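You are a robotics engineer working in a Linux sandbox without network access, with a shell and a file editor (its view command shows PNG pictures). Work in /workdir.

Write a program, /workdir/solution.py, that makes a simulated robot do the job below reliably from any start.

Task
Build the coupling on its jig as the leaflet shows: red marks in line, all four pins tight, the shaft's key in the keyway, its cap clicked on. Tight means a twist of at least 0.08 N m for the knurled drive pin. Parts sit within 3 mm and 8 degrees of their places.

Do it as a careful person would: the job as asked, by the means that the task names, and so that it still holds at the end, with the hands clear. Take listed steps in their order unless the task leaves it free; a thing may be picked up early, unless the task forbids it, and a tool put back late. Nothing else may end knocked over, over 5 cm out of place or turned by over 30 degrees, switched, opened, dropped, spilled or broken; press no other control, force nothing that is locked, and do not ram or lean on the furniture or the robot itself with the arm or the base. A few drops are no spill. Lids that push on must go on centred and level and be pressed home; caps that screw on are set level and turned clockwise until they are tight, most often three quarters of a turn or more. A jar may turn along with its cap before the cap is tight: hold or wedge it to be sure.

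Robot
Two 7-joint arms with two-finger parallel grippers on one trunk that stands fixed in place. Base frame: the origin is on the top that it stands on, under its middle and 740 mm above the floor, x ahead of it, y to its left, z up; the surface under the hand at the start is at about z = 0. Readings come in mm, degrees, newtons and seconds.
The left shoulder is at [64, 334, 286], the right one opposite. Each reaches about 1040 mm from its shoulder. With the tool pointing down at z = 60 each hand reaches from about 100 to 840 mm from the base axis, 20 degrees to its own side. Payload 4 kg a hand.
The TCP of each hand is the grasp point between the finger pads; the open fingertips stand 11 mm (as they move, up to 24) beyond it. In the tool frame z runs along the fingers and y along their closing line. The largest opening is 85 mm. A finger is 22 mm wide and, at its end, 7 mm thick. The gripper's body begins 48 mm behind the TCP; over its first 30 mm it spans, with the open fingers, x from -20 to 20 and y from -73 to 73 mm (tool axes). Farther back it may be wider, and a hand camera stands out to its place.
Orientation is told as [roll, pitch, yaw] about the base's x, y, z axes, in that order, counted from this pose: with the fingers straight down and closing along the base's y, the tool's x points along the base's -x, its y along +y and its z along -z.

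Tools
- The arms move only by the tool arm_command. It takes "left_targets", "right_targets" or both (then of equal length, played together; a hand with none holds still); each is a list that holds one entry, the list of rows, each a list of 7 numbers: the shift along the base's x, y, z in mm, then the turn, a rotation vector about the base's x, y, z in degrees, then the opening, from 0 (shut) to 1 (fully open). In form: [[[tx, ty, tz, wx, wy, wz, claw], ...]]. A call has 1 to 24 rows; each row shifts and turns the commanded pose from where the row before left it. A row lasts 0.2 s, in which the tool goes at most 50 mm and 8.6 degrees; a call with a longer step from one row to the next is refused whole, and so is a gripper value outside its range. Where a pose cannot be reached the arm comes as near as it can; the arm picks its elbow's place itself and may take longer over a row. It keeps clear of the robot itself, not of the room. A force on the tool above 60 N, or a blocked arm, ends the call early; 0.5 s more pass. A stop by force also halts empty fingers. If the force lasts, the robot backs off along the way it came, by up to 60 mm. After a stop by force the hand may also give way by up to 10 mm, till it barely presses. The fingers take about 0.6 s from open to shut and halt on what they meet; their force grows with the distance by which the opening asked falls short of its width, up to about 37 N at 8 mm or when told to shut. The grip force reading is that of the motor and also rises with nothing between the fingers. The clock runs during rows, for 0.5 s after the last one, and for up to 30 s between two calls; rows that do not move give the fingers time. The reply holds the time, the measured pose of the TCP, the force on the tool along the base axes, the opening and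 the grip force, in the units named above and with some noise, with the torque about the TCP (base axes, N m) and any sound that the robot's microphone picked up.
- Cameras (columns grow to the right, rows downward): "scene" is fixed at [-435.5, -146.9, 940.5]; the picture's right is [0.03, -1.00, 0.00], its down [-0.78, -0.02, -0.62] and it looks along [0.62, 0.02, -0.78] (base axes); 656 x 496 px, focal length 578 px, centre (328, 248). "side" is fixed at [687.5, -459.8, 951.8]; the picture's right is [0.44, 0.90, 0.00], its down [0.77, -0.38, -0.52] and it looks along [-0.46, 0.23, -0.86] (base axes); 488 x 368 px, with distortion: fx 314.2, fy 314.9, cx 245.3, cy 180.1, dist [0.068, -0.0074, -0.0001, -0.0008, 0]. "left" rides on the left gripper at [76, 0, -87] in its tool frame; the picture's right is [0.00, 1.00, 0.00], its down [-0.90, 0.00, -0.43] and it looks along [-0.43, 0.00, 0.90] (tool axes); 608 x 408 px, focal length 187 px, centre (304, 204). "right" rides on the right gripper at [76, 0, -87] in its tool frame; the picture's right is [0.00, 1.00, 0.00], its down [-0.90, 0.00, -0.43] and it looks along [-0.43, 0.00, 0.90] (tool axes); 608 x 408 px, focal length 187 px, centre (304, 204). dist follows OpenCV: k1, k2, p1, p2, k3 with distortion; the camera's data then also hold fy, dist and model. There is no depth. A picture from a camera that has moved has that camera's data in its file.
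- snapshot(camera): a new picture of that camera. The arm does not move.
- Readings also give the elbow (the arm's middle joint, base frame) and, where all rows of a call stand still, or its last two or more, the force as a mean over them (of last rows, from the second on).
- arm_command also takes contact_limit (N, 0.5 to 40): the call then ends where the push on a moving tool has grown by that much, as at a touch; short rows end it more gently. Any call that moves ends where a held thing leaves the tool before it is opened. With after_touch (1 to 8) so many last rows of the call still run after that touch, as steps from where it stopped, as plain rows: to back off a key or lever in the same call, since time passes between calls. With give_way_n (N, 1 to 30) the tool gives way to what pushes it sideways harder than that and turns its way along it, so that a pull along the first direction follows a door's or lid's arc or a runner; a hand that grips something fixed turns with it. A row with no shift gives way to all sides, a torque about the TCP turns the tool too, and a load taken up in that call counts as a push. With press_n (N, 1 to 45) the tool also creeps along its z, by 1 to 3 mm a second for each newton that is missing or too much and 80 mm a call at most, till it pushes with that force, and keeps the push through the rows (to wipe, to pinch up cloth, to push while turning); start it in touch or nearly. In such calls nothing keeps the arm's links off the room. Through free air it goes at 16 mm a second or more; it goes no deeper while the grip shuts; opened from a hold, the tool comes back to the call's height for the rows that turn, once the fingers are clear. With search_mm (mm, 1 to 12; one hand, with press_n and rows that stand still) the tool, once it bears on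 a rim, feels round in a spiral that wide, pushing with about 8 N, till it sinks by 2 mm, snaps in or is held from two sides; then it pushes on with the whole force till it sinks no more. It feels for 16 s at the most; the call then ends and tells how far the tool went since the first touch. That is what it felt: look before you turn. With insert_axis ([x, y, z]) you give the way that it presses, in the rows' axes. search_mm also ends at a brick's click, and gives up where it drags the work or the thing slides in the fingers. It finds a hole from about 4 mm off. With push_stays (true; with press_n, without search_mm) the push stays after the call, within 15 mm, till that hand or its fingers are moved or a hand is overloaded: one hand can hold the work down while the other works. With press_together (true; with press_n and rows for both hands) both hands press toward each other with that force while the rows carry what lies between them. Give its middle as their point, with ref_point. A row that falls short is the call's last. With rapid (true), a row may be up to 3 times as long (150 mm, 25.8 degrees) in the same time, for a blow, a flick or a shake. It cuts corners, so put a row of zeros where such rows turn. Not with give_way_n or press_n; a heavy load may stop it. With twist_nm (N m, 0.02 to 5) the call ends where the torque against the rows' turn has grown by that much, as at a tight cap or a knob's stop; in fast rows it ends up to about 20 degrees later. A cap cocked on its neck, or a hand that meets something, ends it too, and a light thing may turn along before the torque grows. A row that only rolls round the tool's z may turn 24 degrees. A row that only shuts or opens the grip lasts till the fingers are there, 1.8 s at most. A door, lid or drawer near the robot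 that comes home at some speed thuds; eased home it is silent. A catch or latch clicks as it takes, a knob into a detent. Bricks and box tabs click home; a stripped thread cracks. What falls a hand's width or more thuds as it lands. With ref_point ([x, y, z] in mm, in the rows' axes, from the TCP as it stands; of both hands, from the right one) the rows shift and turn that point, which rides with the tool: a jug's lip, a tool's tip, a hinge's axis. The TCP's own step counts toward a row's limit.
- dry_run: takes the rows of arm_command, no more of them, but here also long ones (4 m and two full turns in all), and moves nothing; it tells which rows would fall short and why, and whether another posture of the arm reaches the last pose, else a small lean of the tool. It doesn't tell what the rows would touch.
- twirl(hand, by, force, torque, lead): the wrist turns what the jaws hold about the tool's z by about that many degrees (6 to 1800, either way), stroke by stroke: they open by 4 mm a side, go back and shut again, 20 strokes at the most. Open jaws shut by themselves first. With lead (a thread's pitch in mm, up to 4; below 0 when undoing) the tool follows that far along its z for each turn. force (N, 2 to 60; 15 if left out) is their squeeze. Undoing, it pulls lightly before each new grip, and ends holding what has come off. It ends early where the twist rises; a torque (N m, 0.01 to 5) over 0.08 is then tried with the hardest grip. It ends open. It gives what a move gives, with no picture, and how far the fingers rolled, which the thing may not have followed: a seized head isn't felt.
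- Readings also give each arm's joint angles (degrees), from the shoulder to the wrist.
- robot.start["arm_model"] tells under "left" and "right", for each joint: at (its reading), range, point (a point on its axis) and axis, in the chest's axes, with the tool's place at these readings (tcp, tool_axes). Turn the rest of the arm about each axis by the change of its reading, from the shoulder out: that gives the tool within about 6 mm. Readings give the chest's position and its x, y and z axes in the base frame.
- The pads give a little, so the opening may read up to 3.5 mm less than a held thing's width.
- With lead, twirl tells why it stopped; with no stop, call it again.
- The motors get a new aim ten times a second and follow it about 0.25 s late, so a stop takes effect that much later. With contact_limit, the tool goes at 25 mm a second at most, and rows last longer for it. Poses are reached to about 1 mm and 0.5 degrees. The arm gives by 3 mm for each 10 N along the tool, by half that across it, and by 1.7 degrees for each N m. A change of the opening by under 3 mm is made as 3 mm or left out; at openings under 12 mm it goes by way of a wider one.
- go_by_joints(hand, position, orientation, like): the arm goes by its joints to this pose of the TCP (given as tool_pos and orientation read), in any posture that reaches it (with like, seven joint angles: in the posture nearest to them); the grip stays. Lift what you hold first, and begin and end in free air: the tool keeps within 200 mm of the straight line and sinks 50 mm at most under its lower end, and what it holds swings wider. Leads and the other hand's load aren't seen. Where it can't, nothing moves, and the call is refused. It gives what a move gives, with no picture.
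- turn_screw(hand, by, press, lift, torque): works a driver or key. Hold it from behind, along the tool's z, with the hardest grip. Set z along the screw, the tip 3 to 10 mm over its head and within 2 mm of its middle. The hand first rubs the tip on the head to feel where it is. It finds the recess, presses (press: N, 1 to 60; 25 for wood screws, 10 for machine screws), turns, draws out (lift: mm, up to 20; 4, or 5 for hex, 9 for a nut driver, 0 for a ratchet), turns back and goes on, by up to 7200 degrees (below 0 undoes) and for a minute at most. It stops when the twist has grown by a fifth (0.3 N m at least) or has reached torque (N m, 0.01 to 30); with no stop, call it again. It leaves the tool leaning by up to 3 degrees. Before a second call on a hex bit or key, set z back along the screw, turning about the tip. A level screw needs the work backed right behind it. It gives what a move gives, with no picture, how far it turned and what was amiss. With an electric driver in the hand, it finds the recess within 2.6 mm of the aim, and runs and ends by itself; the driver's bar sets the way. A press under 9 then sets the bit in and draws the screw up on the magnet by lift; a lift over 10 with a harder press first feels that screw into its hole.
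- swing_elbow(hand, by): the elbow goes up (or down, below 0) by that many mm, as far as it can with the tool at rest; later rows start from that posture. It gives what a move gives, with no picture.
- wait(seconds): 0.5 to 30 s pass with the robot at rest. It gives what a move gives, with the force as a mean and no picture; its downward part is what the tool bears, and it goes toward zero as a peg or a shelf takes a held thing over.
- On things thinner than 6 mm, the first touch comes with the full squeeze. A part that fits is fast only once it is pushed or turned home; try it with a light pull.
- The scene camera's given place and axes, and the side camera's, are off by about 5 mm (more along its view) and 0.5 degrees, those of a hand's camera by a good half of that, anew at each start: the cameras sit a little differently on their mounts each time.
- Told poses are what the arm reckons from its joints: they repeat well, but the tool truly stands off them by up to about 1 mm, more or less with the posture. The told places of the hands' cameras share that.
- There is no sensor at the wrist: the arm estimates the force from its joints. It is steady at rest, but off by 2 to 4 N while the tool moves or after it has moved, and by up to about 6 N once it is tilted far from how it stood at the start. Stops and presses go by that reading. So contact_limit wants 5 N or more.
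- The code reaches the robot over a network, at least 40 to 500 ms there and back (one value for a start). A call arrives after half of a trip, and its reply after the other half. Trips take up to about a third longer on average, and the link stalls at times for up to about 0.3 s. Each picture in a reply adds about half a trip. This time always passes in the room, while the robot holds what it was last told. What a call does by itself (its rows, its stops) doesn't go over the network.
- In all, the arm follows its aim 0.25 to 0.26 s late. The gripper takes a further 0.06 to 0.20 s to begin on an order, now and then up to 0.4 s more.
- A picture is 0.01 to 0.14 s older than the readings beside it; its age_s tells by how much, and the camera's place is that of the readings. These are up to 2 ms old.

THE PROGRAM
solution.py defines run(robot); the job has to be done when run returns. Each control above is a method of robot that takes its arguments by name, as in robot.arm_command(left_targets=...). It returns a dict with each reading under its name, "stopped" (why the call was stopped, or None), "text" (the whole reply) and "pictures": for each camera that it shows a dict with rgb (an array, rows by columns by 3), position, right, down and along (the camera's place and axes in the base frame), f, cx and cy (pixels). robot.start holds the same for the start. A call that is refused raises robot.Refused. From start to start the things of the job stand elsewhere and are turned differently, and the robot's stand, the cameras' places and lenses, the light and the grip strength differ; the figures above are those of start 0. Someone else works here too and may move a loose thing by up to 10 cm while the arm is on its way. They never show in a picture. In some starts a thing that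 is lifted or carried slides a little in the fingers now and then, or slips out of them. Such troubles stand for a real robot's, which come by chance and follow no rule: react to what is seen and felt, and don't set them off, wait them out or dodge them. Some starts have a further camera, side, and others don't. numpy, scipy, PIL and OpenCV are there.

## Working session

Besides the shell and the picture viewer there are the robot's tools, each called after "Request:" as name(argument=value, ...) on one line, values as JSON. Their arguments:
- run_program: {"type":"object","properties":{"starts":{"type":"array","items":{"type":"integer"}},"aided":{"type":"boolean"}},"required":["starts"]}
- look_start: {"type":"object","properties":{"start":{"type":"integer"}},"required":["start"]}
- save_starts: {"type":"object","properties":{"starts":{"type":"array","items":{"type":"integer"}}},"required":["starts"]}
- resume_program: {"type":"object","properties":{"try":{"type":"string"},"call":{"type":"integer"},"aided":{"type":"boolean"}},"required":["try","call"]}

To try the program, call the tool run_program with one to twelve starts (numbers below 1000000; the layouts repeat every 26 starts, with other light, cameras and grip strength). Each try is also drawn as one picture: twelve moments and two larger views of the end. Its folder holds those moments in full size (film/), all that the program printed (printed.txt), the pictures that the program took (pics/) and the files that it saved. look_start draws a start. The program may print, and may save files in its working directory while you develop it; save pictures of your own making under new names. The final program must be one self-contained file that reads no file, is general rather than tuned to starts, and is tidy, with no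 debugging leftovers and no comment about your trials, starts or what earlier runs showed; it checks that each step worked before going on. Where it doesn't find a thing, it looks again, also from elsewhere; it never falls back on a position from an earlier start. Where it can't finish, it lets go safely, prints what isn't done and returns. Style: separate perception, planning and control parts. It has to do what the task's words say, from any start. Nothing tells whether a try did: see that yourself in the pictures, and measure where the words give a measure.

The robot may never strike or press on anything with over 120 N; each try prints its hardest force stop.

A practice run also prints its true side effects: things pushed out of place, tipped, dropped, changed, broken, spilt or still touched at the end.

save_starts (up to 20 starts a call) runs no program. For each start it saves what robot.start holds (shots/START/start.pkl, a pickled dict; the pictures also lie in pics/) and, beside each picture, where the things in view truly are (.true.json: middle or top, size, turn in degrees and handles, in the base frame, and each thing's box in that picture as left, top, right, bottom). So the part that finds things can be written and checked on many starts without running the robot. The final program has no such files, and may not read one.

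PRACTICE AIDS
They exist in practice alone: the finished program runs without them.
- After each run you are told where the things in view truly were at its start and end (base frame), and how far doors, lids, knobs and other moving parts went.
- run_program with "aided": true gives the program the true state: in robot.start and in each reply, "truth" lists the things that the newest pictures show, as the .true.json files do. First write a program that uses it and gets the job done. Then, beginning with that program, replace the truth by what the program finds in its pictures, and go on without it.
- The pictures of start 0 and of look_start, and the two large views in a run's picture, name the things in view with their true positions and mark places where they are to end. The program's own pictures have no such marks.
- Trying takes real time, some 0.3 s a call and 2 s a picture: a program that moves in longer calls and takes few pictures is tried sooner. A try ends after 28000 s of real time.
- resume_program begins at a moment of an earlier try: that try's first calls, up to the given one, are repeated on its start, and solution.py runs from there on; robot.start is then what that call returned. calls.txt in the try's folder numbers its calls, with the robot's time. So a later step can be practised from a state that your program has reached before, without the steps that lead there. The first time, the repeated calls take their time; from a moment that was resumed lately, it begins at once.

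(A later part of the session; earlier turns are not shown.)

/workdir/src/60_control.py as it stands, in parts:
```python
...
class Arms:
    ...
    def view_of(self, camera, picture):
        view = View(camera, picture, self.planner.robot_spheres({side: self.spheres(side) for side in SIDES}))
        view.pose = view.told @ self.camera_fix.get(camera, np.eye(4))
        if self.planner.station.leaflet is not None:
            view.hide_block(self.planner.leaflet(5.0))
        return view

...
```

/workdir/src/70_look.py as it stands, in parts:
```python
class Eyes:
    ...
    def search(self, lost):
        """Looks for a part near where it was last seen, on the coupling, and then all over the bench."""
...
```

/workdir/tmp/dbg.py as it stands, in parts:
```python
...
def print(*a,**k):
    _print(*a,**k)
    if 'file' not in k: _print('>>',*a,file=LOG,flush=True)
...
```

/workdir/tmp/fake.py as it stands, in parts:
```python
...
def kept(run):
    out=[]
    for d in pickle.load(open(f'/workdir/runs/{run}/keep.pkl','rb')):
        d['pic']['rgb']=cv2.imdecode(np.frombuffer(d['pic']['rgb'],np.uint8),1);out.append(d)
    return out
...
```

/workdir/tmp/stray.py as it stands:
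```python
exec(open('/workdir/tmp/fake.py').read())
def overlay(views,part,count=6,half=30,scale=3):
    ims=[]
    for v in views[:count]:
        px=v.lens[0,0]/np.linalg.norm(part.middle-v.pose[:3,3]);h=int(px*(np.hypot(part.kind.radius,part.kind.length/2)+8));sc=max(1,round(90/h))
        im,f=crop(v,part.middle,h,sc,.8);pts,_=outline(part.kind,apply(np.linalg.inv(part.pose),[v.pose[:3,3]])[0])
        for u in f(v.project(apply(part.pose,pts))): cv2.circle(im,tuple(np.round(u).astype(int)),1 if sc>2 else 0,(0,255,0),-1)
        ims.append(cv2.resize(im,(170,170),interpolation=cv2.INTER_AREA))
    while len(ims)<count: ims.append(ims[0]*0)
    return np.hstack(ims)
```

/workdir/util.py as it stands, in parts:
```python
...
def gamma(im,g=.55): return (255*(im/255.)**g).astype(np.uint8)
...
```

Request:
run_program(starts=[27,30,38,31,35,46], aided=true)

```text
start 27: the program ran to its end; ended at 2570 s after 822 calls; force stops 0; side effects: none; picture: runs/026_start27/film.png
truly, at the start (base frame, mm): buffer bush middle [184.0, 194.0, 12.0], turned 176.0 degrees; buffer bush middle [260.0, -73.0, 12.0], turned 73.0 degrees; buffer bush middle [384.0, -171.0, 12.0], turned -83.0 degrees; buffer bush middle [91.0, -69.0, 12.0], turned 24.0 degrees; centring spigot middle [152.0, -27.0, 17.0], turned -120.0 degrees; bronze spacer middle [250.0, 285.0, 5.0], turned 44.0 degrees; coupling flange middle [209.0, 498.0, 15.0], turned 27.0 degrees; keyed shaft middle [333.0, 226.0, 38.0], turned -144.0 degrees; shaft cap middle [99.0, 166.0, 9.0], turned -160.0 degrees; knurled drive pin middle [370.0, 66.0, 9.0], turned 66.0 degrees; knurled drive pin middle [293.0, 90.0, 9.0], turned 13.0 degrees; knurled drive pin middle [-44.0, -114.0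, 9.0], turned -178.0 degrees; knurled drive pin middle [219.0, -252.0, 9.0], turned 115.0 degrees; leaflet middle [538.0, 103.0, 133.0], turned -83.0 degrees; buffer box middle [600.0, 540.0, 26.0], turned -82.0 degrees
truly, at the end (base frame, mm): buffer bush middle [169.0, 49.0, 58.0], turned 115.0 degrees; buffer bush middle [231.0, 49.0, 58.0], turned 120.0 degrees; buffer bush middle [231.0, 111.0, 58.0], turned -85.0 degrees; buffer bush middle [169.0, 111.0, 58.0], turned 83.0 degrees; centring spigot middle [203.0, 38.0, 79.0], turned -107.0 degrees; bronze spacer middle [250.0, 285.0, 5.0], turned 44.0 degrees; coupling flange middle [209.0, 498.0, 15.0], turned 27.0 degrees; keyed shaft middle [333.0, 226.0, 38.0], turned -144.0 degrees; shaft cap middle [99.0, 166.0, 9.0], turned -160.0 degrees; knurled drive pin middle [370.0, 66.0, 9.0], turned 66.0 degrees; knurled drive pin middle [293.0, 90.0, 9.0], turned 13.0 degrees; knurled drive pin middle [-44.0, -114.0, 9.0], turned -178.0 degrees; knurled drive pin middle [219.0, -252.0, 9.0], turned 115.0 degrees
put in bush 4: the hand did not get hold of the bush
put in bush 4: the bush is not where it was
The bush was found again.
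put in the spigot: INJECTED drop at [204.  38.  99.] tilt 0 from jig 43
The spigot was not found.
put in the spigot: no spigot is in sight
The spigot was not found.
put in the spigot: no spigot is in sight
The spigot was not found.
put in the spigot: no spigot is in sight
The spigot was not found.
put in the spigot: no spigot is in sight
The spigot was not found.
put in the spigot: no spigot is in sight
Not done: put in the spigot; put on the spacer; put on the flange, red marks in line; put in pin 1; put in pin 2; put in pin 3; put in pin 4; tighten pin 1; tighten pin 2; tighten pin 3; tighten pin 4; put in the shaft, key in the keyway; click on the cap

start 30: the program ran to its end; ended at 2666 s after 844 calls; force stops 0; side effects: none; picture: runs/026_start30/film.png
truly, at the start (base frame, mm): buffer bush middle [111.0, -101.0, 12.0], turned 67.0 degrees; buffer bush middle [374.0, -535.0, 12.0], turned -130.0 degrees; buffer bush middle [135.0, -350.0, 12.0], turned -80.0 degrees; buffer bush middle [337.0, -191.0, 12.0], turned 41.0 degrees; centring spigot middle [44.0, -184.0, 17.0], turned 142.0 degrees; bronze spacer middle [221.0, 88.0, 5.0], turned -30.0 degrees; coupling flange middle [305.0, 273.0, 15.0], turned -57.0 degrees; keyed shaft middle [129.0, -213.0, 38.0], turned 83.0 degrees; shaft cap middle [273.0, 5.0, 9.0], turned -131.0 degrees; knurled drive pin middle [345.0, -276.0, 9.0], turned -68.0 degrees; knurled drive pin middle [270.0, -472.0, 9.0], turned -22.0 degrees; knurled drive pin middle [468.0, -395.0, 9.0], turned -32.0 degrees; knurled drive pin middle [322.0, -402.0, 9.0], turned -153.0 degrees; leaflet middle [506.0, -81.0, 133.0], turned -91.0 degrees; coupling carton middle [640.0, -740.0, 65.0], turned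 -93.0 degrees
truly, at the end (base frame, mm): buffer bush middle [282.0, -251.0, 58.0], turned 165.0 degrees; buffer bush middle [281.0, -188.0, 58.0], turned -45.0 degrees; buffer bush middle [219.0, -251.0, 58.0], turned 15.0 degrees; centring spigot middle [250.0, -220.0, 63.0], turned 38.0 degrees; bronze spacer middle [250.0, -220.0, 67.0], turned 105.0 degrees; coupling flange middle [250.0, -220.0, 87.0], turned -89.0 degrees; keyed shaft middle [248.0, -220.0, 118.0], turned -91.0 degrees; shaft cap middle [250.0, -220.0, 150.0], turned 172.0 degrees; knurled drive pin middle [281.0, -188.0, 80.0], turned 65.0 degrees; knurled drive pin middle [218.0, -189.0, 80.0], turned 140.0 degrees; knurled drive pin middle [282.0, -251.0, 80.0], turned -60.0 degrees; knurled drive pin middle [219.0, -252.0, 80.0], turned -72.0 degrees; spot drill middle [340.0, 805.0, 48.0], turned 90.0 degrees
put in bush 4: the bush slipped out of the hand
The bush was found again.
put in the spigot: INJECTED drop at [  84. -156.   37.] tilt 0 from jig 178
The spigot was found again.
put in the spigot: INJECTED drop at [ 251. -220.   95.] tilt 0 from jig 1
The spigot was found again.
put in the spigot: INJECTED drop at [ 250. -220.   95.] tilt 0 from jig 0
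The spigot was found again.
put in the spigot: INJECTED drop at [ 251. -220.   95.] tilt 0 from jig 0
The spigot was found again.
put on the flange, red marks in line: the flange did not go in
put in pin 3: the right arm was stopped on its way: stopped (right hand): the held thing left the tool; the commanded pose is now the measured one
The pin was found again.
The coupling is built.

start 38: the program ran to its end; ended at 1935 s after 541 calls; force stops 0; side effects: none; picture: runs/026_start38/film.png
truly, at the start (base frame, mm): buffer bush middle [627.0, -371.0, 12.0], turned 153.0 degrees; buffer bush middle [569.0, -289.0, 12.0], turned -168.0 degrees; buffer bush middle [495.0, -292.0, 12.0], turned -179.0 degrees; buffer bush middle [478.0, -206.0, 12.0], turned -61.0 degrees; centring spigot middle [156.0, -77.0, 17.0], turned 51.0 degrees; bronze spacer middle [224.0, -118.0, 5.0], turned 114.0 degrees; coupling flange middle [162.0, 63.0, 15.0], turned 117.0 degrees; keyed shaft middle [16.0, -184.0, 38.0], turned 174.0 degrees; shaft cap middle [258.0, -32.0, 9.0], turned 144.0 degrees; knurled drive pin middle [708.0, -459.0, 9.0], turned -32.0 degrees; knurled drive pin middle [301.0, -568.0, 9.0], turned -115.0 degrees; knurled drive pin middle [353.0, -486.0, 9.0], turned 127.0 degrees; knurled drive pin middle [563.0, -421.0, 9.0], turned -70.0 degrees; leaflet middle [587.0, -58.0, 133.0], turned -34.0 degrees
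truly, at the end (base frame, mm): buffer bush middle [288.0, -262.0, 58.0], turned -58.0 degrees; buffer bush middle [332.0, -218.0, 58.0], turned -89.0 degrees; buffer bush middle [376.0, -262.0, 58.0], turned -120.0 degrees; buffer bush middle [332.0, -306.0, 58.0], turned -60.0 degrees; centring spigot middle [332.0, -262.0, 63.0], turned 21.0 degrees; bronze spacer middle [332.0, -262.0, 67.0], turned 158.0 degrees; coupling flange middle [332.0, -262.0, 87.0], turned -45.0 degrees; keyed shaft middle [331.0, -263.0, 118.0], turned -46.0 degrees; shaft cap middle [332.0, -262.0, 150.0], turned -129.0 degrees; knurled drive pin middle [332.0, -306.0, 80.0], turned -78.0 degrees; knurled drive pin middle [333.0, -218.0, 80.0], turned 73.0 degrees; knurled drive pin middle [288.0, -262.0, 80.0], turned 117.0 degrees; knurled drive pin middle [376.0, -262.0, 80.0], turned -1.0 degrees; buffer box middle [290.0, 346.0, 26.0], turned -37.0 degrees
put in the shaft, key in the keyway: the shaft is not where it was
The shaft was found again.
The coupling is built.

start 31: the program ran to its end; ended at 2201 s after 652 calls; force stops 0; side effects: none; picture: runs/026_start31/film.png
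truly, at the start (base frame, mm): buffer bush middle [569.0, -534.0, 12.0], turned -2.0 degrees; buffer bush middle [261.0, -157.0, 12.0], turned -165.0 degrees; buffer bush middle [317.0, -403.0, 12.0], turned 162.0 degrees; buffer bush middle [622.0, -432.0, 12.0], turned -171.0 degrees; centring spigot middle [82.0, -188.0, 17.0], turned 5.0 degrees; bronze spacer middle [381.0, -150.0, 5.0], turned 132.0 degrees; coupling flange middle [213.0, -9.0, 15.0], turned -121.0 degrees; keyed shaft middle [441.0, -189.0, 38.0], turned 119.0 degrees; shaft cap middle [163.0, -323.0, 9.0], turned 167.0 degrees; knurled drive pin middle [570.0, -376.0, 9.0], turned -124.0 degrees; knurled drive pin middle [482.0, -283.0, 9.0], turned 157.0 degrees; knurled drive pin middle [406.0, -464.0, 9.0], turned 107.0 degrees; knurled drive pin middle [541.0, -447.0, 9.0], turned -53.0 degrees; leaflet middle [560.0, -126.0, 133.0], turned -46.0 degrees
truly, at the end (base frame, mm): buffer bush middle [377.0, -262.0, 58.0], turned 120.0 degrees; buffer bush middle [332.0, -306.0, 58.0], turned -90.0 degrees; buffer bush middle [289.0, -262.0, 58.0], turned -180.0 degrees; buffer bush middle [333.0, -218.0, 58.0], turned -60.0 degrees; centring spigot middle [332.0, -262.0, 63.0], turned 51.0 degrees; bronze spacer middle [333.0, -262.0, 67.0], turned 145.0 degrees; coupling flange middle [333.0, -262.0, 87.0], turned -45.0 degrees; keyed shaft middle [332.0, -263.0, 118.0], turned -48.0 degrees; shaft cap middle [333.0, -262.0, 150.0], turned -166.0 degrees; knurled drive pin middle [377.0, -262.0, 80.0], turned -33.0 degrees; knurled drive pin middle [332.0, -306.0, 80.0], turned 39.0 degrees; knurled drive pin middle [289.0, -262.0, 80.0], turned -2.0 degrees; knurled drive pin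 middle [333.0, -218.0, 80.0], turned 132.0 degrees; buffer box middle [290.0, 346.0, 26.0], turned -37.0 degrees
put on the flange, red marks in line: INJECTED drop at [ 332. -262.  111.] tilt 0 from jig 0
The flange was found again.
put in pin 1: INJECTED drop at [ 477. -286.   28.] tilt 92 from jig 146
The pin was found again.
put in the shaft, key in the keyway: INJECTED drop at [ 420. -342.   88.] tilt 0 from jig 119
The shaft was found again.
put in the shaft, key in the keyway: INJECTED drop at [ 463. -312.   50.] tilt 46 from jig 140
The shaft was found again.
The coupling is built.

start 35: the program ran to its end; ended at 2510 s after 727 calls; force stops 0; side effects: none; picture: runs/026_start35/film.png
truly, at the start (base frame, mm): buffer bush middle [525.0, -381.0, 12.0], turned 65.0 degrees; buffer bush middle [554.0, -550.0, 12.0], turned -72.0 degrees; buffer bush middle [601.0, -489.0, 12.0], turned 51.0 degrees; buffer bush middle [313.0, -398.0, 12.0], turned 152.0 degrees; centring spigot middle [266.0, -141.0, 17.0], turned -9.0 degrees; bronze spacer middle [138.0, -286.0, 5.0], turned -120.0 degrees; coupling flange middle [176.0, 50.0, 15.0], turned 23.0 degrees; keyed shaft middle [84.0, -254.0, 38.0], turned 169.0 degrees; shaft cap middle [438.0, -154.0, 9.0], turned 167.0 degrees; knurled drive pin middle [475.0, -347.0, 9.0], turned 123.0 degrees; knurled drive pin middle [226.0, -344.0, 9.0], turned 96.0 degrees; knurled drive pin middle [469.0, -409.0, 9.0], turned 83.0 degrees; knurled drive pin middle [424.0, -294.0, 15.0], turned -65.0 degrees; leaflet middle [560.0, -85.0, 133.0], turned -46.0 degrees
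truly, at the end (base frame, mm): buffer bush middle [332.0, -306.0, 58.0], turned 29.0 degrees; buffer bush middle [376.0, -262.0, 58.0], turned -118.0 degrees; buffer bush middle [333.0, -218.0, 58.0], turned 0.0 degrees; buffer bush middle [288.0, -262.0, 58.0], turned 180.0 degrees; centring spigot middle [333.0, -262.0, 63.0], turned -22.0 degrees; bronze spacer middle [333.0, -262.0, 67.0], turned -136.0 degrees; coupling flange middle [333.0, -262.0, 87.0], turned -45.0 degrees; keyed shaft middle [332.0, -263.0, 118.0], turned -47.0 degrees; shaft cap middle [333.0, -263.0, 150.0], turned 130.0 degrees; knurled drive pin middle [333.0, -218.0, 80.0], turned 105.0 degrees; knurled drive pin middle [377.0, -262.0, 80.0], turned -16.0 degrees; knurled drive pin middle [289.0, -262.0, 80.0], turned -150.0 degrees; knurled drive pin middle [332.0, -306.0, 80.0], turned -76.0 degrees; buffer box middle [290.0, 346.0, 26.0], turned -37.0 degrees
put in bush 4: INJECTED drop at [ 289. -262.   90.] tilt 1 from jig 44
The bush was found again.
put in the spigot: INJECTED drop at [ 398. -133.   53.] tilt 0 from jig 144
The spigot was found again.
put in pin 4: INJECTED drop at [221. -36.  25.] tilt 85 from jig 253
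The pin was found again.
click on the cap: INJECTED drop at [ 441. -160.   29.] tilt 0 from jig 149
The cap was found again.
The coupling is built.

start 46: the program ran to its end; ended at 1444 s after 497 calls; force stops 0; side effects: none; picture: runs/026_start46/film.png
truly, at the start (base frame, mm): buffer bush middle [361.0, 39.0, 12.0], turned 14.0 degrees; buffer bush middle [324.0, 107.0, 12.0], turned -85.0 degrees; buffer bush middle [370.0, 183.0, 12.0], turned 15.0 degrees; buffer bush middle [210.0, -295.0, 12.0], turned 19.0 degrees; centring spigot middle [307.0, 306.0, 17.0], turned -163.0 degrees; bronze spacer middle [118.0, 213.0, 5.0], turned -74.0 degrees; coupling flange middle [200.0, 497.0, 15.0], turned -177.0 degrees; keyed shaft middle [119.0, 382.0, 38.0], turned -115.0 degrees; shaft cap middle [283.0, 213.0, 9.0], turned 109.0 degrees; knurled drive pin middle [287.0, -339.0, 9.0], turned -118.0 degrees; knurled drive pin middle [232.0, -224.0, 9.0], turned 38.0 degrees; knurled drive pin middle [143.0, -189.0, 9.0], turned 134.0 degrees; knurled drive pin middle [135.0, 31.0, 9.0], turned 163.0 degrees; leaflet middle [555.0, 4.0, 133.0], turned -95.0 degrees
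truly, at the end (base frame, mm): buffer bush middle [219.0, 49.0, 58.0], turned -7.0 degrees; buffer bush middle [281.0, 49.0, 58.0], turned 74.0 degrees; centring spigot middle [250.0, 80.0, 63.0], turned -135.0 degrees; bronze spacer middle [250.0, 80.0, 67.0], turned -4.0 degrees; coupling flange middle [250.0, 80.0, 87.0], turned -90.0 degrees; keyed shaft middle [119.0, 382.0, 38.0], turned -115.0 degrees; shaft cap middle [283.0, 213.0, 9.0], turned 109.0 degrees; knurled drive pin middle [219.0, 49.0, 80.0], turned -102.0 degrees; knurled drive pin middle [218.0, 111.0, 85.0], turned 44.0 degrees; knurled drive pin middle [281.0, 112.0, 85.0], turned 29.0 degrees; knurled drive pin middle [278.0, 74.0, 93.0], turned -169.0 degrees
put on the spacer: INJECTED drop at [215.  99. 100.] tilt 2 from jig 39
The spacer was found again.
put on the flange, red marks in line: INJECTED drop at [250.  80. 112.] tilt 0 from jig 0
The flange was found again.
put in pin 2: INJECTED drop at [141.  -8.  39.] tilt 90 from jig 140
The pin was found again.
tighten pin 2: a pin did not come tight
tighten pin 2: a pin did not come tight
tighten pin 2: a pin did not come tight
tighten pin 2: a pin did not come tight
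tighten pin 2: a pin did not come tight
tighten pin 2: a pin did not come tight
Not done: tighten pin 2; tighten pin 3; tighten pin 4; put in the shaft, key in the keyway; click on the cap
```

```bash
cd /workdir && echo ---46; awk '/STEP put in pin 2/,/STEP tighten pin 1/' runs/026_start46/log.txt | cut -c1-200 | grep -v "go_by\|look_from" | head -90
```

```text
---46
STEP put in pin 2 after call 263
TRANSFER pin [134.4  31.5   8.5] left stage 22 22 12.0 32.0 4.8 [ 59.5  32.2   0.  115.8 -19.   50.3 152.7] [ 45.8  42.5   0.  102.3 -35.2  40.5 117.3]
   264 756.7 set_opening arm_c l  [204.3, -3.7, 147.8] [2.6, 3.8, -0.1] 31.9 
   267 look left confirm
     refine pin 0.52 err [-1.8  0.8 -0.5] tilt 90/90
     refine pin 0.51 err [-1.8  0.8 -0.5] tilt 90/90
   268 768.5 move arm_c l  [134.1, 31.4, 60.0] [-0.7, 0.8, 0.7] 31.9 
   269 771.0 move arm_c l {'contact_limit': 7.0} [124.3, 35.3, 32.6] [0.2, 1.3, 0.7] 31.9 
   270 772.3 set_opening arm_c l  [124.4, 35.3, 32.7] [0.3, 1.4, 0.8] 10.1 
   271 782.9 move arm_c l  [123.6, 34.6, 52.7] [-0.6, 1.3, -1.0] 10.1 
   273 785.6 set_opening arm_c l  [131.3, -5.5, 63.5] [0.1, 1.6, 1.2] 18.8 
   274 787.4 travel wait r {'seconds': 1.0} [125.3, -692.9, 447.4] [1.4, -0.6, 0.8] 51.1 
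   275 788.7 set_opening arm_c l  [131.3, -5.4, 63.5] [0.1, 1.8, 1.3] 0.0 
   276 789.9 carry_out wait r {'seconds': 0.5} [125.3, -692.9, 447.4] [1.3, -0.6, 0.7] 51.1 
   277 791.2 set_opening arm_c l  [131.3, -5.4, 63.5] [0.2, 1.9, 1.3] 10.1 
   278 793.0 move arm_c l  [148.9, -10.9, 109.9] [-0.4, 2.2, -0.4] 10.1 
>> put in pin 2: INJECTED drop at [141.  -8.  39.] tilt 90 from jig 140
     seat pin 0.19 False err [62.  -0.2  0. ] tilt 0/0
     seat pin 0.24 False err [61.7 62.   0. ] tilt 0/0
     seat pin 0.17 False err [-0.5 61.7  0. ] tilt 0/0
     spots [array([121.1,  -9.2,   0. ]), array([193.1, 209.8,   0. ]), array([-67.9, -66.2,   0. ])]
     stray pin at [121.1  -9.2  26. ] [303, 305, 309, 312] sure 0.40 [103.5  -3.6   8.9] err [-0.5  0.4 -0.1] tilt 89/90 3s
     refine pin 0.51 err [-0.7  0.4 -0.5] tilt 90/90
>> The pin was found again.
TRANSFER pin [103.3  -3.6   8.5] right  22 -68 17.0 37.0 3.4 [ 54.5  29.4   0.  124.  -33.5  39.6 138.7] [ 16.6  46.7   0.  118.3 -71.8  72.1 -15.4]
   313 908.0 set_opening arm_c r  [138.9, -26.8, 107.3] [0.0, 0.5, 0.6] 37.2 
   316 look right confirm
     refine pin 0.49 err [-0.4  1.  -0.5] tilt 90/90
     refine pin 0.48 err [-0.6 -0.3 -0.5] tilt 90/90
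   317 924.0 move arm_c r  [138.1, -14.5, 57.0] [0.7, 0.2, 1.4] 37.2 
   318 925.3 move arm_c r  [138.8, -13.7, 56.1] [0.3, -0.7, 0.9] 37.2 
   319 927.8 move arm_c r {'contact_limit': 7.0} [126.6, -10.2, 28.5] [-0.2, -1.0, -0.5] 36.9 
   320 929.1 move arm_c r  [127.5, -10.8, 28.9] [0.0, -1.4, -1.0] 37.2 
   321 930.7 set_opening arm_c r  [127.4, -11.1, 29.4] [0.6, -0.2, -0.4] 17.3 
   322 936.0 move arm_c r  [126.7, -10.9, 48.6] [0.1, -0.3, -0.9] 17.3 
   327 look right see_coupling
     in hand err [ 11.3 -19.4 -20.1] tilt 0/81 base [250.7  78.6] 178.8
   328 951.5 move arm_c r {'contact_limit': 7.0} [291.0, 28.4, 143.4] [-1.8, -1.5, 0.7] 17.3 
   329 956.3 move arm_c r {'contact_limit': 6.0} [291.4, 28.0, 110.0] [-2.5, -3.1, 4.1] 17.3 
   330 957.6 set_opening arm_c r  [291.3, 28.1, 109.8] [-0.8, -0.9, 0.9] 26.0 
   331 959.3 move arm_c r  [313.0, -12.3, 127.9] [-4.5, 0.3, -1.0] 26.0 
STEP put in pin 3 after call 331
TRANSFER pin [ 141.1 -188.4    8.5] left stage 35 35 12.0 32.0 4.3 [ 70.8  71.2   0.   34.9 -15.5 105.4 153.5] [ 47.5  60.1   0.   67.2 -18.1  83.6 154.5]
   332 964.4 set_opening arm_c l  [-34.4, 685.5, 447.0] [2.2, 0.2, 1.4] 31.9 
   341 look left confirm
     refine pin 0.47 err [-1.   1.5 -0.5] tilt 90/90
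     refine pin 0.46 err [-1.   1.5 -0.5] tilt 90/90
   342 989.0 move arm_c l  [149.6, -195.9, 56.6] [-1.0, 2.3, 1.3] 31.9 
   343 991.4 move arm_c l {'contact_limit': 7.0} [137.9, -183.2, 32.9] [0.3, 3.1, 1.1] 31.9 
   344 992.7 move arm_c l  [137.9, -183.1, 32.1] [0.3, 3.0, 1.5] 31.9 
   345 994.3 set_opening arm_c l  [138.0, -183.2, 31.3] [0.5, 3.7, 1.2] 10.1 
   346 1000.2 move arm_c l  [138.6, -183.2, 52.1] [-0.2, 3.4, -0.4] 10.1 
   349 1004.9 move arm_c l {'contact_limit': 7.0} [302.9, -78.7, 44.8] [0.2, 0.9, 1.1] 10.1 
   350 1007.4 move arm_c l {'contact_limit': 6.0} [303.4, -79.1, 31.4] [0.4, 0.4, 1.3] 10.1 
   351 1008.8 set_opening arm_c l  [303.4, -79.1, 31.3] [0.2, 0.5, 1.1] 18.8 
   352 1010.5 move arm_c l  [331.4, -86.0, 72.6] [-1.7, 1.4, 0.5] 18.8 
TRANSFER pin [308.4 -80.    8.5] left  35 -55 17.0 37.0 2.4 [ 44.4  65.9   0.   47.8 -16.5  97.3 153. ] [  3.5  39.4   0.  112.2 -39.   75.8 -21.4]
   353 1013.3 set_opening arm_c l  [331.2, -86.0, 72.5] [-1.7, 1.3, 0.3] 36.9 
   355 look left confirm
     refine pin 0.49 err [-1.7 -0.1 -0.5] tilt 90/90
     refine pin 0.47 err [-1.7 -0.1 -0.5] tilt 90/90
   356 1017.0 move arm_c l  [351.3, -87.5, 53.1] [0.4, 0.8, 0.2] 36.9 
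   357 1018.3 move arm_c l  [351.3, -87.5, 53.1] [0.9, 0.7, 0.0] 36.9 
   358 1020.8 move arm_c l {'contact_limit': 7.0} [335.4, -83.3, 27.8] [0.8, 3.0, -0.4] 36.9 
   359 1022.1 move arm_c l  [334.8, -84.1, 29.2] [0.7, 2.8, -0.3] 36.9 
   360 1023.6 set_opening arm_c l  [335.4, -83.9, 28.8] [0.2, 1.8, 0.8] 17.3 
   361 1031.6 move arm_c l  [334.7, -83.7, 48.2] [-0.3, 0.9, -0.3] 17.3 
   366 look left see_coupling
     in hand err [-0.4  0.2 -1.4] tilt 0/0 base [249.5  79.3] 179.5
   367 1047.8 move arm_c l {'contact_limit': 7.0} [295.7, 124.2, 145.4] [-1.0, 0.5, 1.3] 17.3 
   368 1052.6 move arm_c l {'contact_limit': 6.0} [295.6, 124.7, 111.8] [-2.2, 0.3, -0.4] 17.3 
   369 1053.9 set_opening arm_c l  [295.3, 124.2, 111.7] [-1.0, -0.7, 0.1] 26.0 
   370 1055.7 move arm_c l  [325.0, 152.5, 139.9] [-1.9, 2.0, 1.9] 26.0 
STEP put in pin 4 after call 370
TRANSFER pin [ 232.  -222.8    8.5] left stage 0 0 60.0 80.0 2.6 [ 72.6  48.5   0.   74.4   0.   57.1 -21.9] [57.9 44.5  0.  93.1  0.  42.5  2.1]
   371 1059.4 set_opening arm_c l  [324.9, 152.5, 139.7] [-1.7, 2.1, 1.9] 80.4 
   374 look left confirm
     refine pin 0.62 err [ 0.9  1.1 -0.5] tilt 90/90
   375 1067.2 move arm_c l  [232.5, -223.0, 55.0] [1.1, -0.3, -0.3] 80.4 
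   376 1068.5 move arm_c l  [233.1, -222.1, 55.2] [0.2, 0.3, 0.1] 80.4 
   377 1071.1 move arm_c l {'contact_limit': 7.0} [232.9, -223.5, 23.6] [1.1, -0.1, 0.1] 80.4 
   378 1072.5 move arm_c l  [233.6, -222.6, 24.7] [0.8, -1.0, 0.2] 80.4 
   379 1074.3 set_opening arm_c l  [233.4, -222.6, 25.0] [0.9, 0.7, 1.0] 60.0 
   380 1076.9 move arm_c l  [232.4, -223.0, 44.5] [0.2, 1.7, -0.9] 60.0 
   383 1081.6 move arm_c l {'contact_limit': 7.0} [328.7, -100.0, 37.1] [1.0, 1.5, 0.9] 60.0 
   384 1084.2 move arm_c l {'contact_limit': 6.0} [328.0, -100.4, 25.2] [-0.5, 1.5, 4.3] 60.0 
   385 1085.5 set_opening arm_c l  [327.8, -100.3, 23.6] [-0.2, 1.6, 1.1] 68.8 
   386 1087.3 move arm_c l  [327.9, -100.4, 74.2] [1.5, 0.9, -0.2] 68.8 
TRANSFER pin [ 328.3 -100.2    8.5] left  22 -68 17.0 37.0 3.8 [  75.9   44.7    0.    88.    25.6   56.4 -121.9] [ -8.7  44.8   0.  131.4 -49.8  70.5  -3.2]
   387 1089.4 set_opening arm_c l  [327.8, -100.3, 74.0] [1.4, 0.8, -0.3] 36.9 
```

```bash
cd /workdir && echo ---30; awk '/STEP put on the flange/,/did not go in/' runs/026_start30/log.txt | cut -c1-230 | grep -v "go_by\|look_from" | head -40;  echo ---38; awk '/STEP put in the shaft/,/found again/' runs/026_start38/log.txt | cut -c1-200 | grep -v "go_by\|look_from" | head -30; echo --30; awk '/STEP put in bush 4/,/slipped out/' runs/026_start30/log.txt | cut -c1-230 | tail -14
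```

```text
---30
STEP put on the flange, red marks in line after call 426
TRANSFER flange [304.7 273.2  15. ] left  0 0 41.0 61.0 3.0 [-26.4  24.1 -49.8 137.2  36.1  31.9  94. ] [ 57.9  48.3 -26.3  70.   21.2  66.3  95. ]
   427 1189.7 set_opening arm_c l  [250.9, -219.8, 135.3] [-3.2, 1.7, -3.1] 60.8 
   429 look left confirm
     refine flange 0.71 err [-0.2  0.3  0. ] tilt 0/0 yaw 0
   430 1201.0 move arm_c l  [304.6, 273.5, 68.1] [-2.4, 3.8, 1.8] 60.8 
   431 1203.5 move arm_c l {'contact_limit': 7.0} [304.8, 273.9, 37.0] [-1.9, 2.2, 1.1] 60.8 
   432 1204.7 move arm_c l  [305.5, 272.8, 38.3] [-2.0, 2.6, 1.1] 60.8 
   433 1206.1 set_opening arm_c l  [305.0, 273.1, 38.2] [-2.7, 2.5, 1.2] 42.0 
   434 1211.6 move arm_c l  [305.4, 273.0, 57.9] [-1.8, 1.0, -3.3] 42.0 
   439 look left see_coupling
     in hand err [0.  0.  6.6] tilt 0/0 yaw 2 base [ 250.3 -219.6] 179.9
   440 1221.0 move arm_c l {'contact_limit': 7.0} [250.4, -219.4, 122.0] [-1.2, 0.8, -4.1] 42.0 
   441 1223.0 move arm_c l {'contact_limit': 6.0} [250.2, -219.1, 117.1] [-0.7, 0.1, -2.7] 42.0 ['stopped in row 7 (left hand): the force on the tool changed by as much as was asked; the c']
   442 1224.7 move arm_c l {'contact_limit': 10.0} [250.6, -219.8, 116.9] [-1.1, 0.5, -2.8] 42.0 ['stopped in row 5 (left hand): the force on the tool changed by as much as was asked; the c']
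   443 1241.9 insert arm_c l {'press_n': 9.0, 'insert_axis': [0, 0, -1], 'search_mm': 5.0} [253.7, -220.0, 117.1] [-11.9, 4.8, 3.9] 42.0 ['the left tool went since the first touch: [3.3, -0.9, 0.4]']
   444 1258.7 insert arm_c l {'press_n': 9.0, 'insert_axis': [0, 0, -1], 'search_mm': 5.0} [249.0, -218.9, 116.0] [-2.0, 2.8, 8.6] 41.5 ['the left tool went since the first touch: [-4.8, 1.1, -1.2]']
   445 1260.3 move arm_c l  [249.0, -218.9, 129.8] [-1.2, 0.5, -4.8] 41.5 
   446 1261.5 carry_out wait r {'seconds': 0.5} [-199.2, -591.1, 447.6] [2.0, -2.8, -1.4] 10.0 
   450 1276.2 move arm_c l {'contact_limit': 7.0} [305.4, 273.0, 49.7] [-1.8, 0.0, -0.3] 41.5 
   451 1277.4 move arm_c l {'contact_limit': 6.0} [305.5, 272.7, 49.7] [-1.8, -1.4, -3.0] 41.5 ['stopped in row 3 (left hand): the force on the tool changed by as much as was asked; the c']
   452 1278.7 move arm_c l {'contact_limit': 10.0} [305.6, 272.9, 49.5] [-1.5, 0.8, -3.1] 41.5 ['stopped in row 4 (left hand): the force on the tool changed by as much as was asked; the c']
   453 1280.1 set_opening arm_c l  [305.6, 273.0, 49.5] [-1.4, 0.8, 0.9] 50.4 
   454 1281.7 move arm_c l  [304.7, 273.4, 99.8] [-2.3, 2.1, 0.0] 50.4 
>> put on the flange, red marks in line: the flange did not go in
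---38
STEP put in the shaft, key in the keyway after call 456
   459 look left confirm
     refine shaft 0.54 err [-1.8 -2.2  0. ] tilt 0/0 yaw 84
     refine shaft 0.49 err [-1.8 -2.2  0. ] tilt 0/0 yaw 84
     refine shaft 0.26 err [-65.5 -29.7   0. ] tilt 0/0 yaw 84
   461 look left confirm
     refine shaft 0.61 err [-0.9 -2.5  0. ] tilt 0/0 yaw 84
TRANSFER shaft [  15.1 -186.5   38. ] left  0 0 20.0 40.0 3.0 [  94.8   37.7    0.    86.1    0.    56.2 -162.5] [65.2 53.6  0.  42.4  0.  84.  84.7]
   462 1677.5 set_opening arm_c l  [23.0, -154.6, 134.8] [-1.1, -0.8, 0.3] 40.3 
   464 look left confirm
     refine shaft 0.30 err [-0.7 -2.2  0. ] tilt 0/0 yaw 1
     refine shaft 0.32 err [-0.6 -2.4  0. ] tilt 0/0 yaw 84
>> put in the shaft, key in the keyway: the shaft is not where it was
     spots [array([  16.6, -185. ,    0. ]), array([ 103.6, -446. ,    0. ]), array([-217.4,   19. ,    0. ])]
     stray shaft at [  16.6 -185.    26. ] [479, 483, 486, 489] sure 0.20 [  15.3 -186.2   38.7] err [-0.7 -2.2  0.7] tilt 179/0 4s
     refine shaft 0.64 err [-0.9 -2.   0. ] tilt 0/0 yaw 84
     refine shaft 0.66 err [-0.8 -2.   0. ] tilt 0/0 yaw 1
>> The shaft was found again.
--30
   120 334.5 move arm_c r {'contact_limit': 7.0} [146.3, -352.7, 37.7] [2.1, -0.1, -1.9] 42.0 
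   121 335.7 move arm_c r  [145.3, -352.9, 37.9] [2.6, 0.0, -3.1] 42.0 
   122 337.1 set_opening arm_c r  [145.4, -352.0, 38.6] [1.3, 0.5, -3.4] 22.1 
   123 351.3 move arm_c r  [145.4, -352.8, 58.0] [0.0, -0.3, -3.5] 22.1 
   124 353.7 <genexpr> go_by r  [199.6, -386.1, 96.1] [-0.7, 0.4, -1.5] 22.1 
   125 356.2 <genexpr> go_by r  [331.8, -366.4, 58.8] [-0.4, 1.1, -1.2] 22.1 
   126 358.0 <genexpr> go_by r  [353.5, -161.1, 125.5] [0.1, -0.6, -2.4] 22.1 
   127 359.7 <genexpr> go_by r  [317.3, -86.9, 58.2] [2.1, -1.1, -2.7] 22.1 
   128 361.1 move arm_c r {'contact_limit': 7.0} [318.1, -87.2, 50.2] [0.1, 0.7, -0.3] 0.0 ['stopped in row 4 (right hand): the held thing left the tool; the commanded pose is now the']
   129 362.8 move arm_c r {'contact_limit': 6.0} [318.4, -86.8, 47.6] [-0.1, -0.8, -1.7] 0.0 ['stopped in row 5 (right hand): the force on the tool changed by as much as was asked; the ']
   130 363.9 carry_out wait r {'seconds': 0.5} [318.3, -86.9, 47.7] [0.0, -0.8, -1.8] 0.0 
   131 365.1 set_opening arm_c r  [318.4, -87.0, 48.4] [-0.2, -1.1, 0.5] 10.0 
   132 366.7 move arm_c r  [344.9, -114.6, 79.6] [-1.1, 0.5, -2.4] 10.0 
>> put in bush 4: the bush slipped out of the hand
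```

```bash
cd /workdir && grep -n -A8 "^   322 " runs/026_start46/log.txt | cut -c1-200; grep -h "in hand" runs/02[0-6]_*/log.txt | awk '{print}' | python -c "
import sys,re
for l in sys.stdin:
    m=re.search(r'err \[(.*?)\] tilt (\d+)/(\d+)',l)
    if not m: continue
    e=[float(x) for x in m.group(1).split()]
    if max(map(abs,e))>2.5 or abs(int(m.group(2))-int(m.group(3)))>3: print(l.strip()[:80])
"; grep -h "in hand" runs/02[0-6]_*/log.txt | wc -l; cat > tmp/t41.py <<'EOF'
exec(open('/workdir/tmp/stray.py').read())
K={d['n']:d for d in kept('026_start46')}
ims=[]
for n in (316,327,366):
    v,st=view_of(K[n]);ims.append(gamma(np.clip(v.rgb[120:,150:460],0,255),.8))
    print([(t['centre'],t['tilt'],t['yaw']) for t in K[n]['truth'] if 'pin' in t['name']])
cv2.imwrite('tmp/o.png',np.hstack(ims)[...,::-1].astype(np.uint8))
EOF
python tmp/t41.py
```

```text
385:   322 936.0 move arm_c r  [126.7, -10.9, 48.6] [0.1, -0.3, -0.9] 17.3 
386-  REFUSED go_by_joints it found no way there; nothing moved
387-   323 941.6 <genexpr> go_by r  [171.3, -60.7, 51.8] [-3.0, 3.3, 4.7] 17.3 
388-   324 946.4 <genexpr> go_by r  [272.6, -82.7, 70.7] [-1.6, 0.0, -1.6] 17.3 
389-   325 947.8 <genexpr> go_by r  [301.3, -66.8, 101.1] [-2.1, 0.9, -1.7] 17.3 
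390-   326 949.3 <genexpr> go_by r  [290.5, 31.3, 155.0] [-2.7, -0.6, -0.2] 17.3 
391-   327 look right see_coupling
392-     in hand err [ 11.3 -19.4 -20.1] tilt 0/81 base [250.7  78.6] 178.8
393-   328 951.5 move arm_c r {'contact_limit': 7.0} [291.0, 28.4, 143.4] [-1.8, -1.5, 0.7] 17.3 
in hand err [ 0.1  0.6 -0.1] tilt 0/180 base [199.7 230.3] 179.8
in hand err [-1.2  0.5 -0.5] tilt 0/180 base [ 331.9 -261.2] -135.1
in hand err [-0.5 -0.2  0.4] tilt 0/179 base [ 332.  -261.8] -135.1
in hand err [-1.1  0.3  4.6] tilt 1/0 yaw 1 base [199.4 230.2] -176.6
in hand err [ 0.3  0.1 -2.8] tilt 0/1 base [198.7 230.2] -179.8
in hand err [-1.3  0.8 -0.9] tilt 0/5 base [ 333.5 -263. ] -134.7
in hand err [ 1.3 -0.8  4.9] tilt 0/1 base [200.3 129.5] 179.4
in hand err [-0.6  3.2 -1.1] tilt 1/10 base [199.6 129.9] 179.8
in hand err [-6.1 -3.6 -1. ] tilt 0/30 base [199.6 129.9] 179.8
in hand err [ 1.3 -2.4  0.8] tilt 0/7 base [ 331.2 -260.5] -134.9
in hand err [-0.2 -1.4 -2.8] tilt 0/2 base [201.3 125.4] 178.5
in hand err [-0.1  0.3 -0.2] tilt 0/180 base [249.3 179.2] 179.8
in hand err [-0.3 -0.5 -0.1] tilt 0/180 base [ 332.2 -261.6] -134.6
in hand err [0.  0.  6.6] tilt 0/0 yaw 2 base [ 250.3 -219.6] 179.9
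in hand err [ 2.9  0.6 -0.3] tilt 0/1 yaw 0 base [ 249.6 -219.2] 179.2
in hand err [ 11.3 -19.4 -20.1] tilt 0/81 base [250.7  78.6] 178.8
335
[([219.0, 49.0, 85.0], 0, -104.0), ([232.0, -224.0, 9.0], 90, 38.0), ([143.0, -189.0, 9.0], 90, 134.0), ([104.0, -4.0, 9.0], 90, -106.0)]
[([219.0, 49.0, 85.0], 0, -104.0), ([232.0, -224.0, 9.0], 90, 38.0), ([143.0, -189.0, 9.0], 90, 134.0), ([269.0, 69.0, 150.0], 81, 16.0)]
[([219.0, 49.0, 85.0], 0, -104.0), ([232.0, -224.0, 9.0], 90, 38.0), ([281.0, 111.0, 131.0], 0, 28.0), ([274.0, 66.0, 104.0], 122, 101.0)]
```

View /workdir/tmp/o.png

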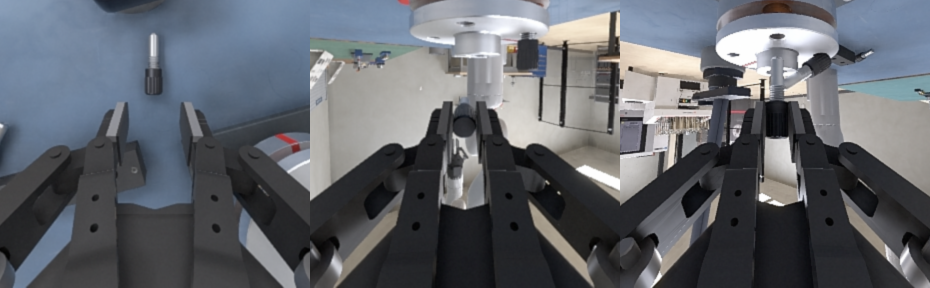

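```bash
cd /workdir && for pat in "tilt 0/30" "tilt 1/10" "tilt 0/7 " "tilt 0/5 "; do f=$(grep -l "in hand.*$pat" runs/02[0-6]_*/log.txt | head -1); echo "== $f"; grep -B22 -A7 "in hand.*$pat" $f | grep -v refine | cut -c1-190 | grep -A30 TRANSFER | awk '/TRANSFER/||/set_opening/||/go_by/||/in hand/||/REFUSED/||/>>/||/insert/' | tail -12; done; grep -c REFUSED runs/02[0-6]_*/log.txt | grep -v ":0"; sed -n 320,330p runs/026_start46/calls.txt | cut -c1-330
```

```text
== runs/023_start17/log.txt
   321 1220.7 set_opening arm_c l  [281.2, -69.6, 75.7] [0.6, -1.3, -0.1] 37.2 
   322 1230.9 <genexpr> go_by l  [280.7, -111.2, 77.4] [-0.9, 0.3, 0.0] 37.2 
   328 1240.5 set_opening arm_c l  [277.5, -77.9, 28.5] [0.8, 0.7, 1.5] 17.2 
   330 1250.7 <genexpr> go_by l  [290.0, -33.6, 65.4] [6.3, -4.8, -3.1] 18.4 
   331 1253.3 <genexpr> go_by l  [228.5, -41.8, 71.4] [-0.5, -0.7, -1.1] 17.2 
   332 1256.5 <genexpr> go_by l  [260.1, 23.9, 79.2] [0.0, -1.1, -1.6] 17.2 
   333 1258.5 <genexpr> go_by l  [299.3, 118.7, 157.2] [0.0, -0.9, -1.1] 17.2 
   334 1260.1 <genexpr> go_by l  [248.9, 170.6, 156.7] [-0.8, -0.4, -2.8] 17.2 
     in hand err [-6.1 -3.6 -1. ] tilt 0/30 base [199.6 129.9] 179.8
   338 1269.3 set_opening arm_c l  [247.9, 171.7, 110.8] [0.6, -0.7, -0.3] 26.0 
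TRANSFER pin [  80.5 -138.8    8.5] left stage 0 0 17.0 37.0 1.8 [88.5 38.3  0.  96.1  0.  45.6 30.6] [ 63.2  36.8   0.  111.3   0.   31.9  71.8]
   340 1274.8 set_opening arm_c l  [283.5, 191.6, 139.7] [-0.9, -0.4, -1.6] 37.2 
== runs/023_start17/log.txt
   284 1084.9 <genexpr> go_by r  [186.8, -675.3, 448.2] [4.6, 0.3, 1.4] 36.8 
   285 1091.7 <genexpr> go_by l  [417.1, 517.6, 316.4] [-0.5, -0.4, -0.3] 37.2 
   286 1096.2 <genexpr> go_by l  [353.4, 3.1, 219.6] [-0.3, -0.3, -0.7] 37.2 
   287 1098.2 <genexpr> go_by l  [353.8, 3.3, 69.7] [-0.5, -0.5, 0.6] 37.2 
   293 1109.0 set_opening arm_c l  [328.7, -32.0, 27.2] [-0.9, 0.9, -0.8] 17.2 
   295 1146.9 <genexpr> go_by l  [317.8, -0.7, 70.6] [0.0, 1.7, -0.6] 17.2 
   296 1149.9 <genexpr> go_by l  [277.9, -6.0, 75.9] [-0.9, 0.2, 0.7] 17.2 
   297 1151.8 <genexpr> go_by l  [260.0, 50.9, 159.1] [1.3, 0.1, -0.5] 17.2 
   298 1153.3 <genexpr> go_by l  [237.0, 80.3, 159.3] [1.4, 0.4, 0.9] 17.2 
     in hand err [-0.6  3.2 -1.1] tilt 1/10 base [199.6 129.9] 179.8
   304 1177.7 insert arm_c l {'press_n': 9.0, 'insert_axis': [0, 0, -1], 'search_mm': 5.0} [232.9, 85.2, 115.0] [1.2, 1.2, 2.0] 17.2 ['the left tool went since the first touch: [-1.8, 4.6, -
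   305 1179.1 set_opening arm_c l  [232.9, 85.3, 115.0] [1.0, 0.9, 1.4] 26.4 
== runs/023_start23/log.txt
TRANSFER pin [ 468.1 -350.7    8.5] right  22 -68 17.0 37.0 2.5 [  20.4   31.2    0.   119.6   40.1   35.5 -122.9] [ 72.4  47.1   0.  116.4  44.   79.6  12.3]
   256 931.2 set_opening arm_c r  [429.1, -279.2, 147.9] [0.0, -1.0, -1.3] 37.1 
   257 937.9 <genexpr> go_by r  [450.0, -307.5, 84.4] [-0.1, -1.2, -1.4] 37.1 
   262 947.3 set_opening arm_c r  [459.0, -328.1, 28.9] [-1.3, -1.5, 0.5] 17.1 
   264 953.1 <genexpr> go_by r  [459.4, -366.1, 43.8] [-0.3, 1.4, -1.6] 17.1 
   265 961.1 <genexpr> go_by r  [515.5, -361.5, 68.5] [-1.0, -1.0, -1.9] 17.1 
   266 964.2 <genexpr> go_by r  [329.4, -125.3, 154.8] [-0.2, -0.6, -2.1] 17.1 
   267 966.0 <genexpr> go_by r  [322.2, -199.9, 155.6] [0.2, 0.6, -1.1] 17.1 
     in hand err [ 1.3 -2.4  0.8] tilt 0/7 base [ 331.2 -260.5] -134.9
   273 988.0 insert arm_c r {'press_n': 9.0, 'insert_axis': [0, 0, -1], 'search_mm': 5.0} [322.5, -198.3, 113.3] [0.9, 0.4, -2.7] 17.1 ['the right tool went since the first touch: [1.3, 1.5,
== runs/023_start16/log.txt
TRANSFER pin [ 568.6 -414.4    8.5] right  -18 72 17.0 37.0 3.3 [-14.8  58.1   0.   55.9  -6.   83.  -18.1] [-28.3  62.8 -22.6  80.8 -18.2 100.2 147.9]
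   199 653.2 set_opening arm_c r  [346.0, -360.3, 149.3] [-0.7, 0.1, -2.0] 37.2 
   200 657.0 <genexpr> go_by r  [605.0, -439.4, 85.9] [-2.6, 0.0, -0.1] 37.2 
   205 666.6 set_opening arm_c r  [589.3, -429.5, 29.0] [-0.8, 1.0, -0.2] 17.2 
   207 697.9 <genexpr> go_by r  [532.5, -319.3, 66.2] [-2.7, -0.1, -0.7] 17.2 
   208 701.1 <genexpr> go_by r  [473.3, -237.5, 101.8] [-0.7, 1.4, -1.7] 17.2 
   209 702.6 <genexpr> go_by r  [456.0, -257.1, 164.5] [-1.1, -1.5, -3.5] 17.2 
   210 704.4 <genexpr> go_by r  [390.2, -276.8, 155.2] [-2.1, 1.0, -2.0] 17.2 
     in hand err [-1.3  0.8 -0.9] tilt 0/5 base [ 333.5 -263. ] -134.7
   216 724.0 insert arm_c r {'press_n': 9.0, 'insert_axis': [0, 0, -1], 'search_mm': 5.0} [388.1, -278.0, 123.0] [-0.9, 1.1, 0.3] 17.2 ['the right tool went since the first touch: [-4.1, -0.
runs/022_start14/log.txt:1
runs/023_start15/log.txt:1
runs/023_start16/log.txt:1
runs/023_start17/log.txt:1
runs/023_start22/log.txt:1
runs/024_start25/log.txt:1
runs/025_start34/log.txt:1
runs/026_start31/log.txt:1
runs/026_start46/log.txt:1
320 929.1 s arm_command
321 930.7 s arm_command
322 936.0 s arm_command
323 941.6 s go_by_joints
324 946.4 s go_by_joints
325 947.8 s go_by_joints
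326 949.3 s go_by_joints
327 949.5 s snapshot
328 951.5 s arm_command
329 956.3 s arm_command
330 957.6 s arm_command
```

```bash
cd /workdir && cat > solution.py <<'EOF'
import pickle
def run(robot):
    s=robot.start
    for side in ('left','right'): print(side,s[side+'_tool_pos'],s[side+'_orientation'],s[side+'_joint angles'],s[side+'_wrist_force'],s[side+'_grip_width'])
    for cam in ('scene','left','right'):
        r=robot.snapshot(camera=cam)
        print(cam,[(t['name'],t['centre'],t['tilt'],t['yaw']) for t in r.get('truth',[]) if 'pin' in t['name'] or 'shaft' in t['name']])
EOF
```

```text
(no output)
```

Request:
resume_program(try="runs/026_start46", call=323, aided=true)

```text
start 46: the program ran to its end; ended at 943 s after 3 calls; force stops 0; side effects: drive pin is still touched; picture: runs/027_start46/film.png
truly, at the start (base frame, mm): buffer bush middle [361.0, 39.0, 12.0], turned 14.0 degrees; buffer bush middle [324.0, 107.0, 12.0], turned -85.0 degrees; buffer bush middle [370.0, 183.0, 12.0], turned 15.0 degrees; buffer bush middle [210.0, -295.0, 12.0], turned 19.0 degrees; centring spigot middle [307.0, 306.0, 17.0], turned -163.0 degrees; bronze spacer middle [118.0, 213.0, 5.0], turned -74.0 degrees; coupling flange middle [200.0, 497.0, 15.0], turned -177.0 degrees; keyed shaft middle [119.0, 382.0, 38.0], turned -115.0 degrees; shaft cap middle [283.0, 213.0, 9.0], turned 109.0 degrees; knurled drive pin middle [287.0, -339.0, 9.0], turned -118.0 degrees; knurled drive pin middle [232.0, -224.0, 9.0], turned 38.0 degrees; knurled drive pin middle [143.0, -189.0, 9.0], turned 134.0 degrees; knurled drive pin middle [135.0, 31.0, 9.0], turned 163.0 degrees; leaflet middle [555.0, 4.0, 133.0], turned -95.0 degrees
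truly, at the end (base frame, mm): buffer bush middle [219.0, 49.0, 58.0], turned -2.0 degrees; buffer bush middle [281.0, 49.0, 58.0], turned 74.0 degrees; centring spigot middle [250.0, 80.0, 63.0], turned -135.0 degrees; bronze spacer middle [250.0, 80.0, 67.0], turned -5.0 degrees; coupling flange middle [250.0, 80.0, 87.0], turned -90.0 degrees; keyed shaft middle [119.0, 382.0, 38.0], turned -115.0 degrees; shaft cap middle [283.0, 213.0, 9.0], turned 109.0 degrees; knurled drive pin middle [219.0, 49.0, 85.0], turned -104.0 degrees; knurled drive pin middle [232.0, -224.0, 9.0], turned 38.0 degrees; knurled drive pin middle [143.0, -189.0, 9.0], turned 134.0 degrees; knurled drive pin middle [164.0, -42.0, 27.0], turned 47.0 degrees; leaflet middle [555.0, 4.0, 133.0], turned -95.0 degrees
left [-34.4, 685.5, 447.1] [0.0, 0.0, -74.9] [-104.2, 7.9, 1.1, 72.2, -0.1, 99.9, 0.2] [1.9, 0.2, 1.1] 10.1
right [171.4, -60.8, 51.7] [-39.9, -12.7, -132.8] [31.6, 43.0, 1.7, 127.5, -51.3, 48.0, 60.6] [-2.0, 1.6, 5.0] 17.3
scene [('keyed shaft', [119.0, 382.0, 38.0], 0, -115.0), ('shaft cap', [283.0, 213.0, 9.0], 0, 109.0), ('knurled drive pin', [219.0, 49.0, 85.0], 0, -104.0), ('knurled drive pin', [232.0, -224.0, 9.0], 90, 38.0), ('knurled drive pin', [143.0, -189.0, 9.0], 90, 134.0), ('knurled drive pin', [164.0, -42.0, 27.0], 61, 47.0)]
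left [('keyed shaft', [119.0, 382.0, 38.0], 0, -115.0), ('shaft cap', [283.0, 213.0, 9.0], 0, 109.0), ('knurled drive pin', [219.0, 49.0, 85.0], 0, -104.0), ('knurled drive pin', [232.0, -224.0, 9.0], 90, 38.0), ('knurled drive pin', [143.0, -189.0, 9.0], 90, 134.0), ('knurled drive pin', [164.0, -42.0, 27.0], 61, 47.0)]
right [('keyed shaft', [119.0, 382.0, 38.0], 0, -115.0), ('shaft cap', [283.0, 213.0, 9.0], 0, 109.0), ('knurled drive pin', [219.0, 49.0, 85.0], 0, -104.0), ('knurled drive pin', [232.0, -224.0, 9.0], 90, 38.0), ('knurled drive pin', [143.0, -189.0, 9.0], 90, 134.0), ('knurled drive pin', [164.0, -42.0, 28.0], 61, 47.0)]
```

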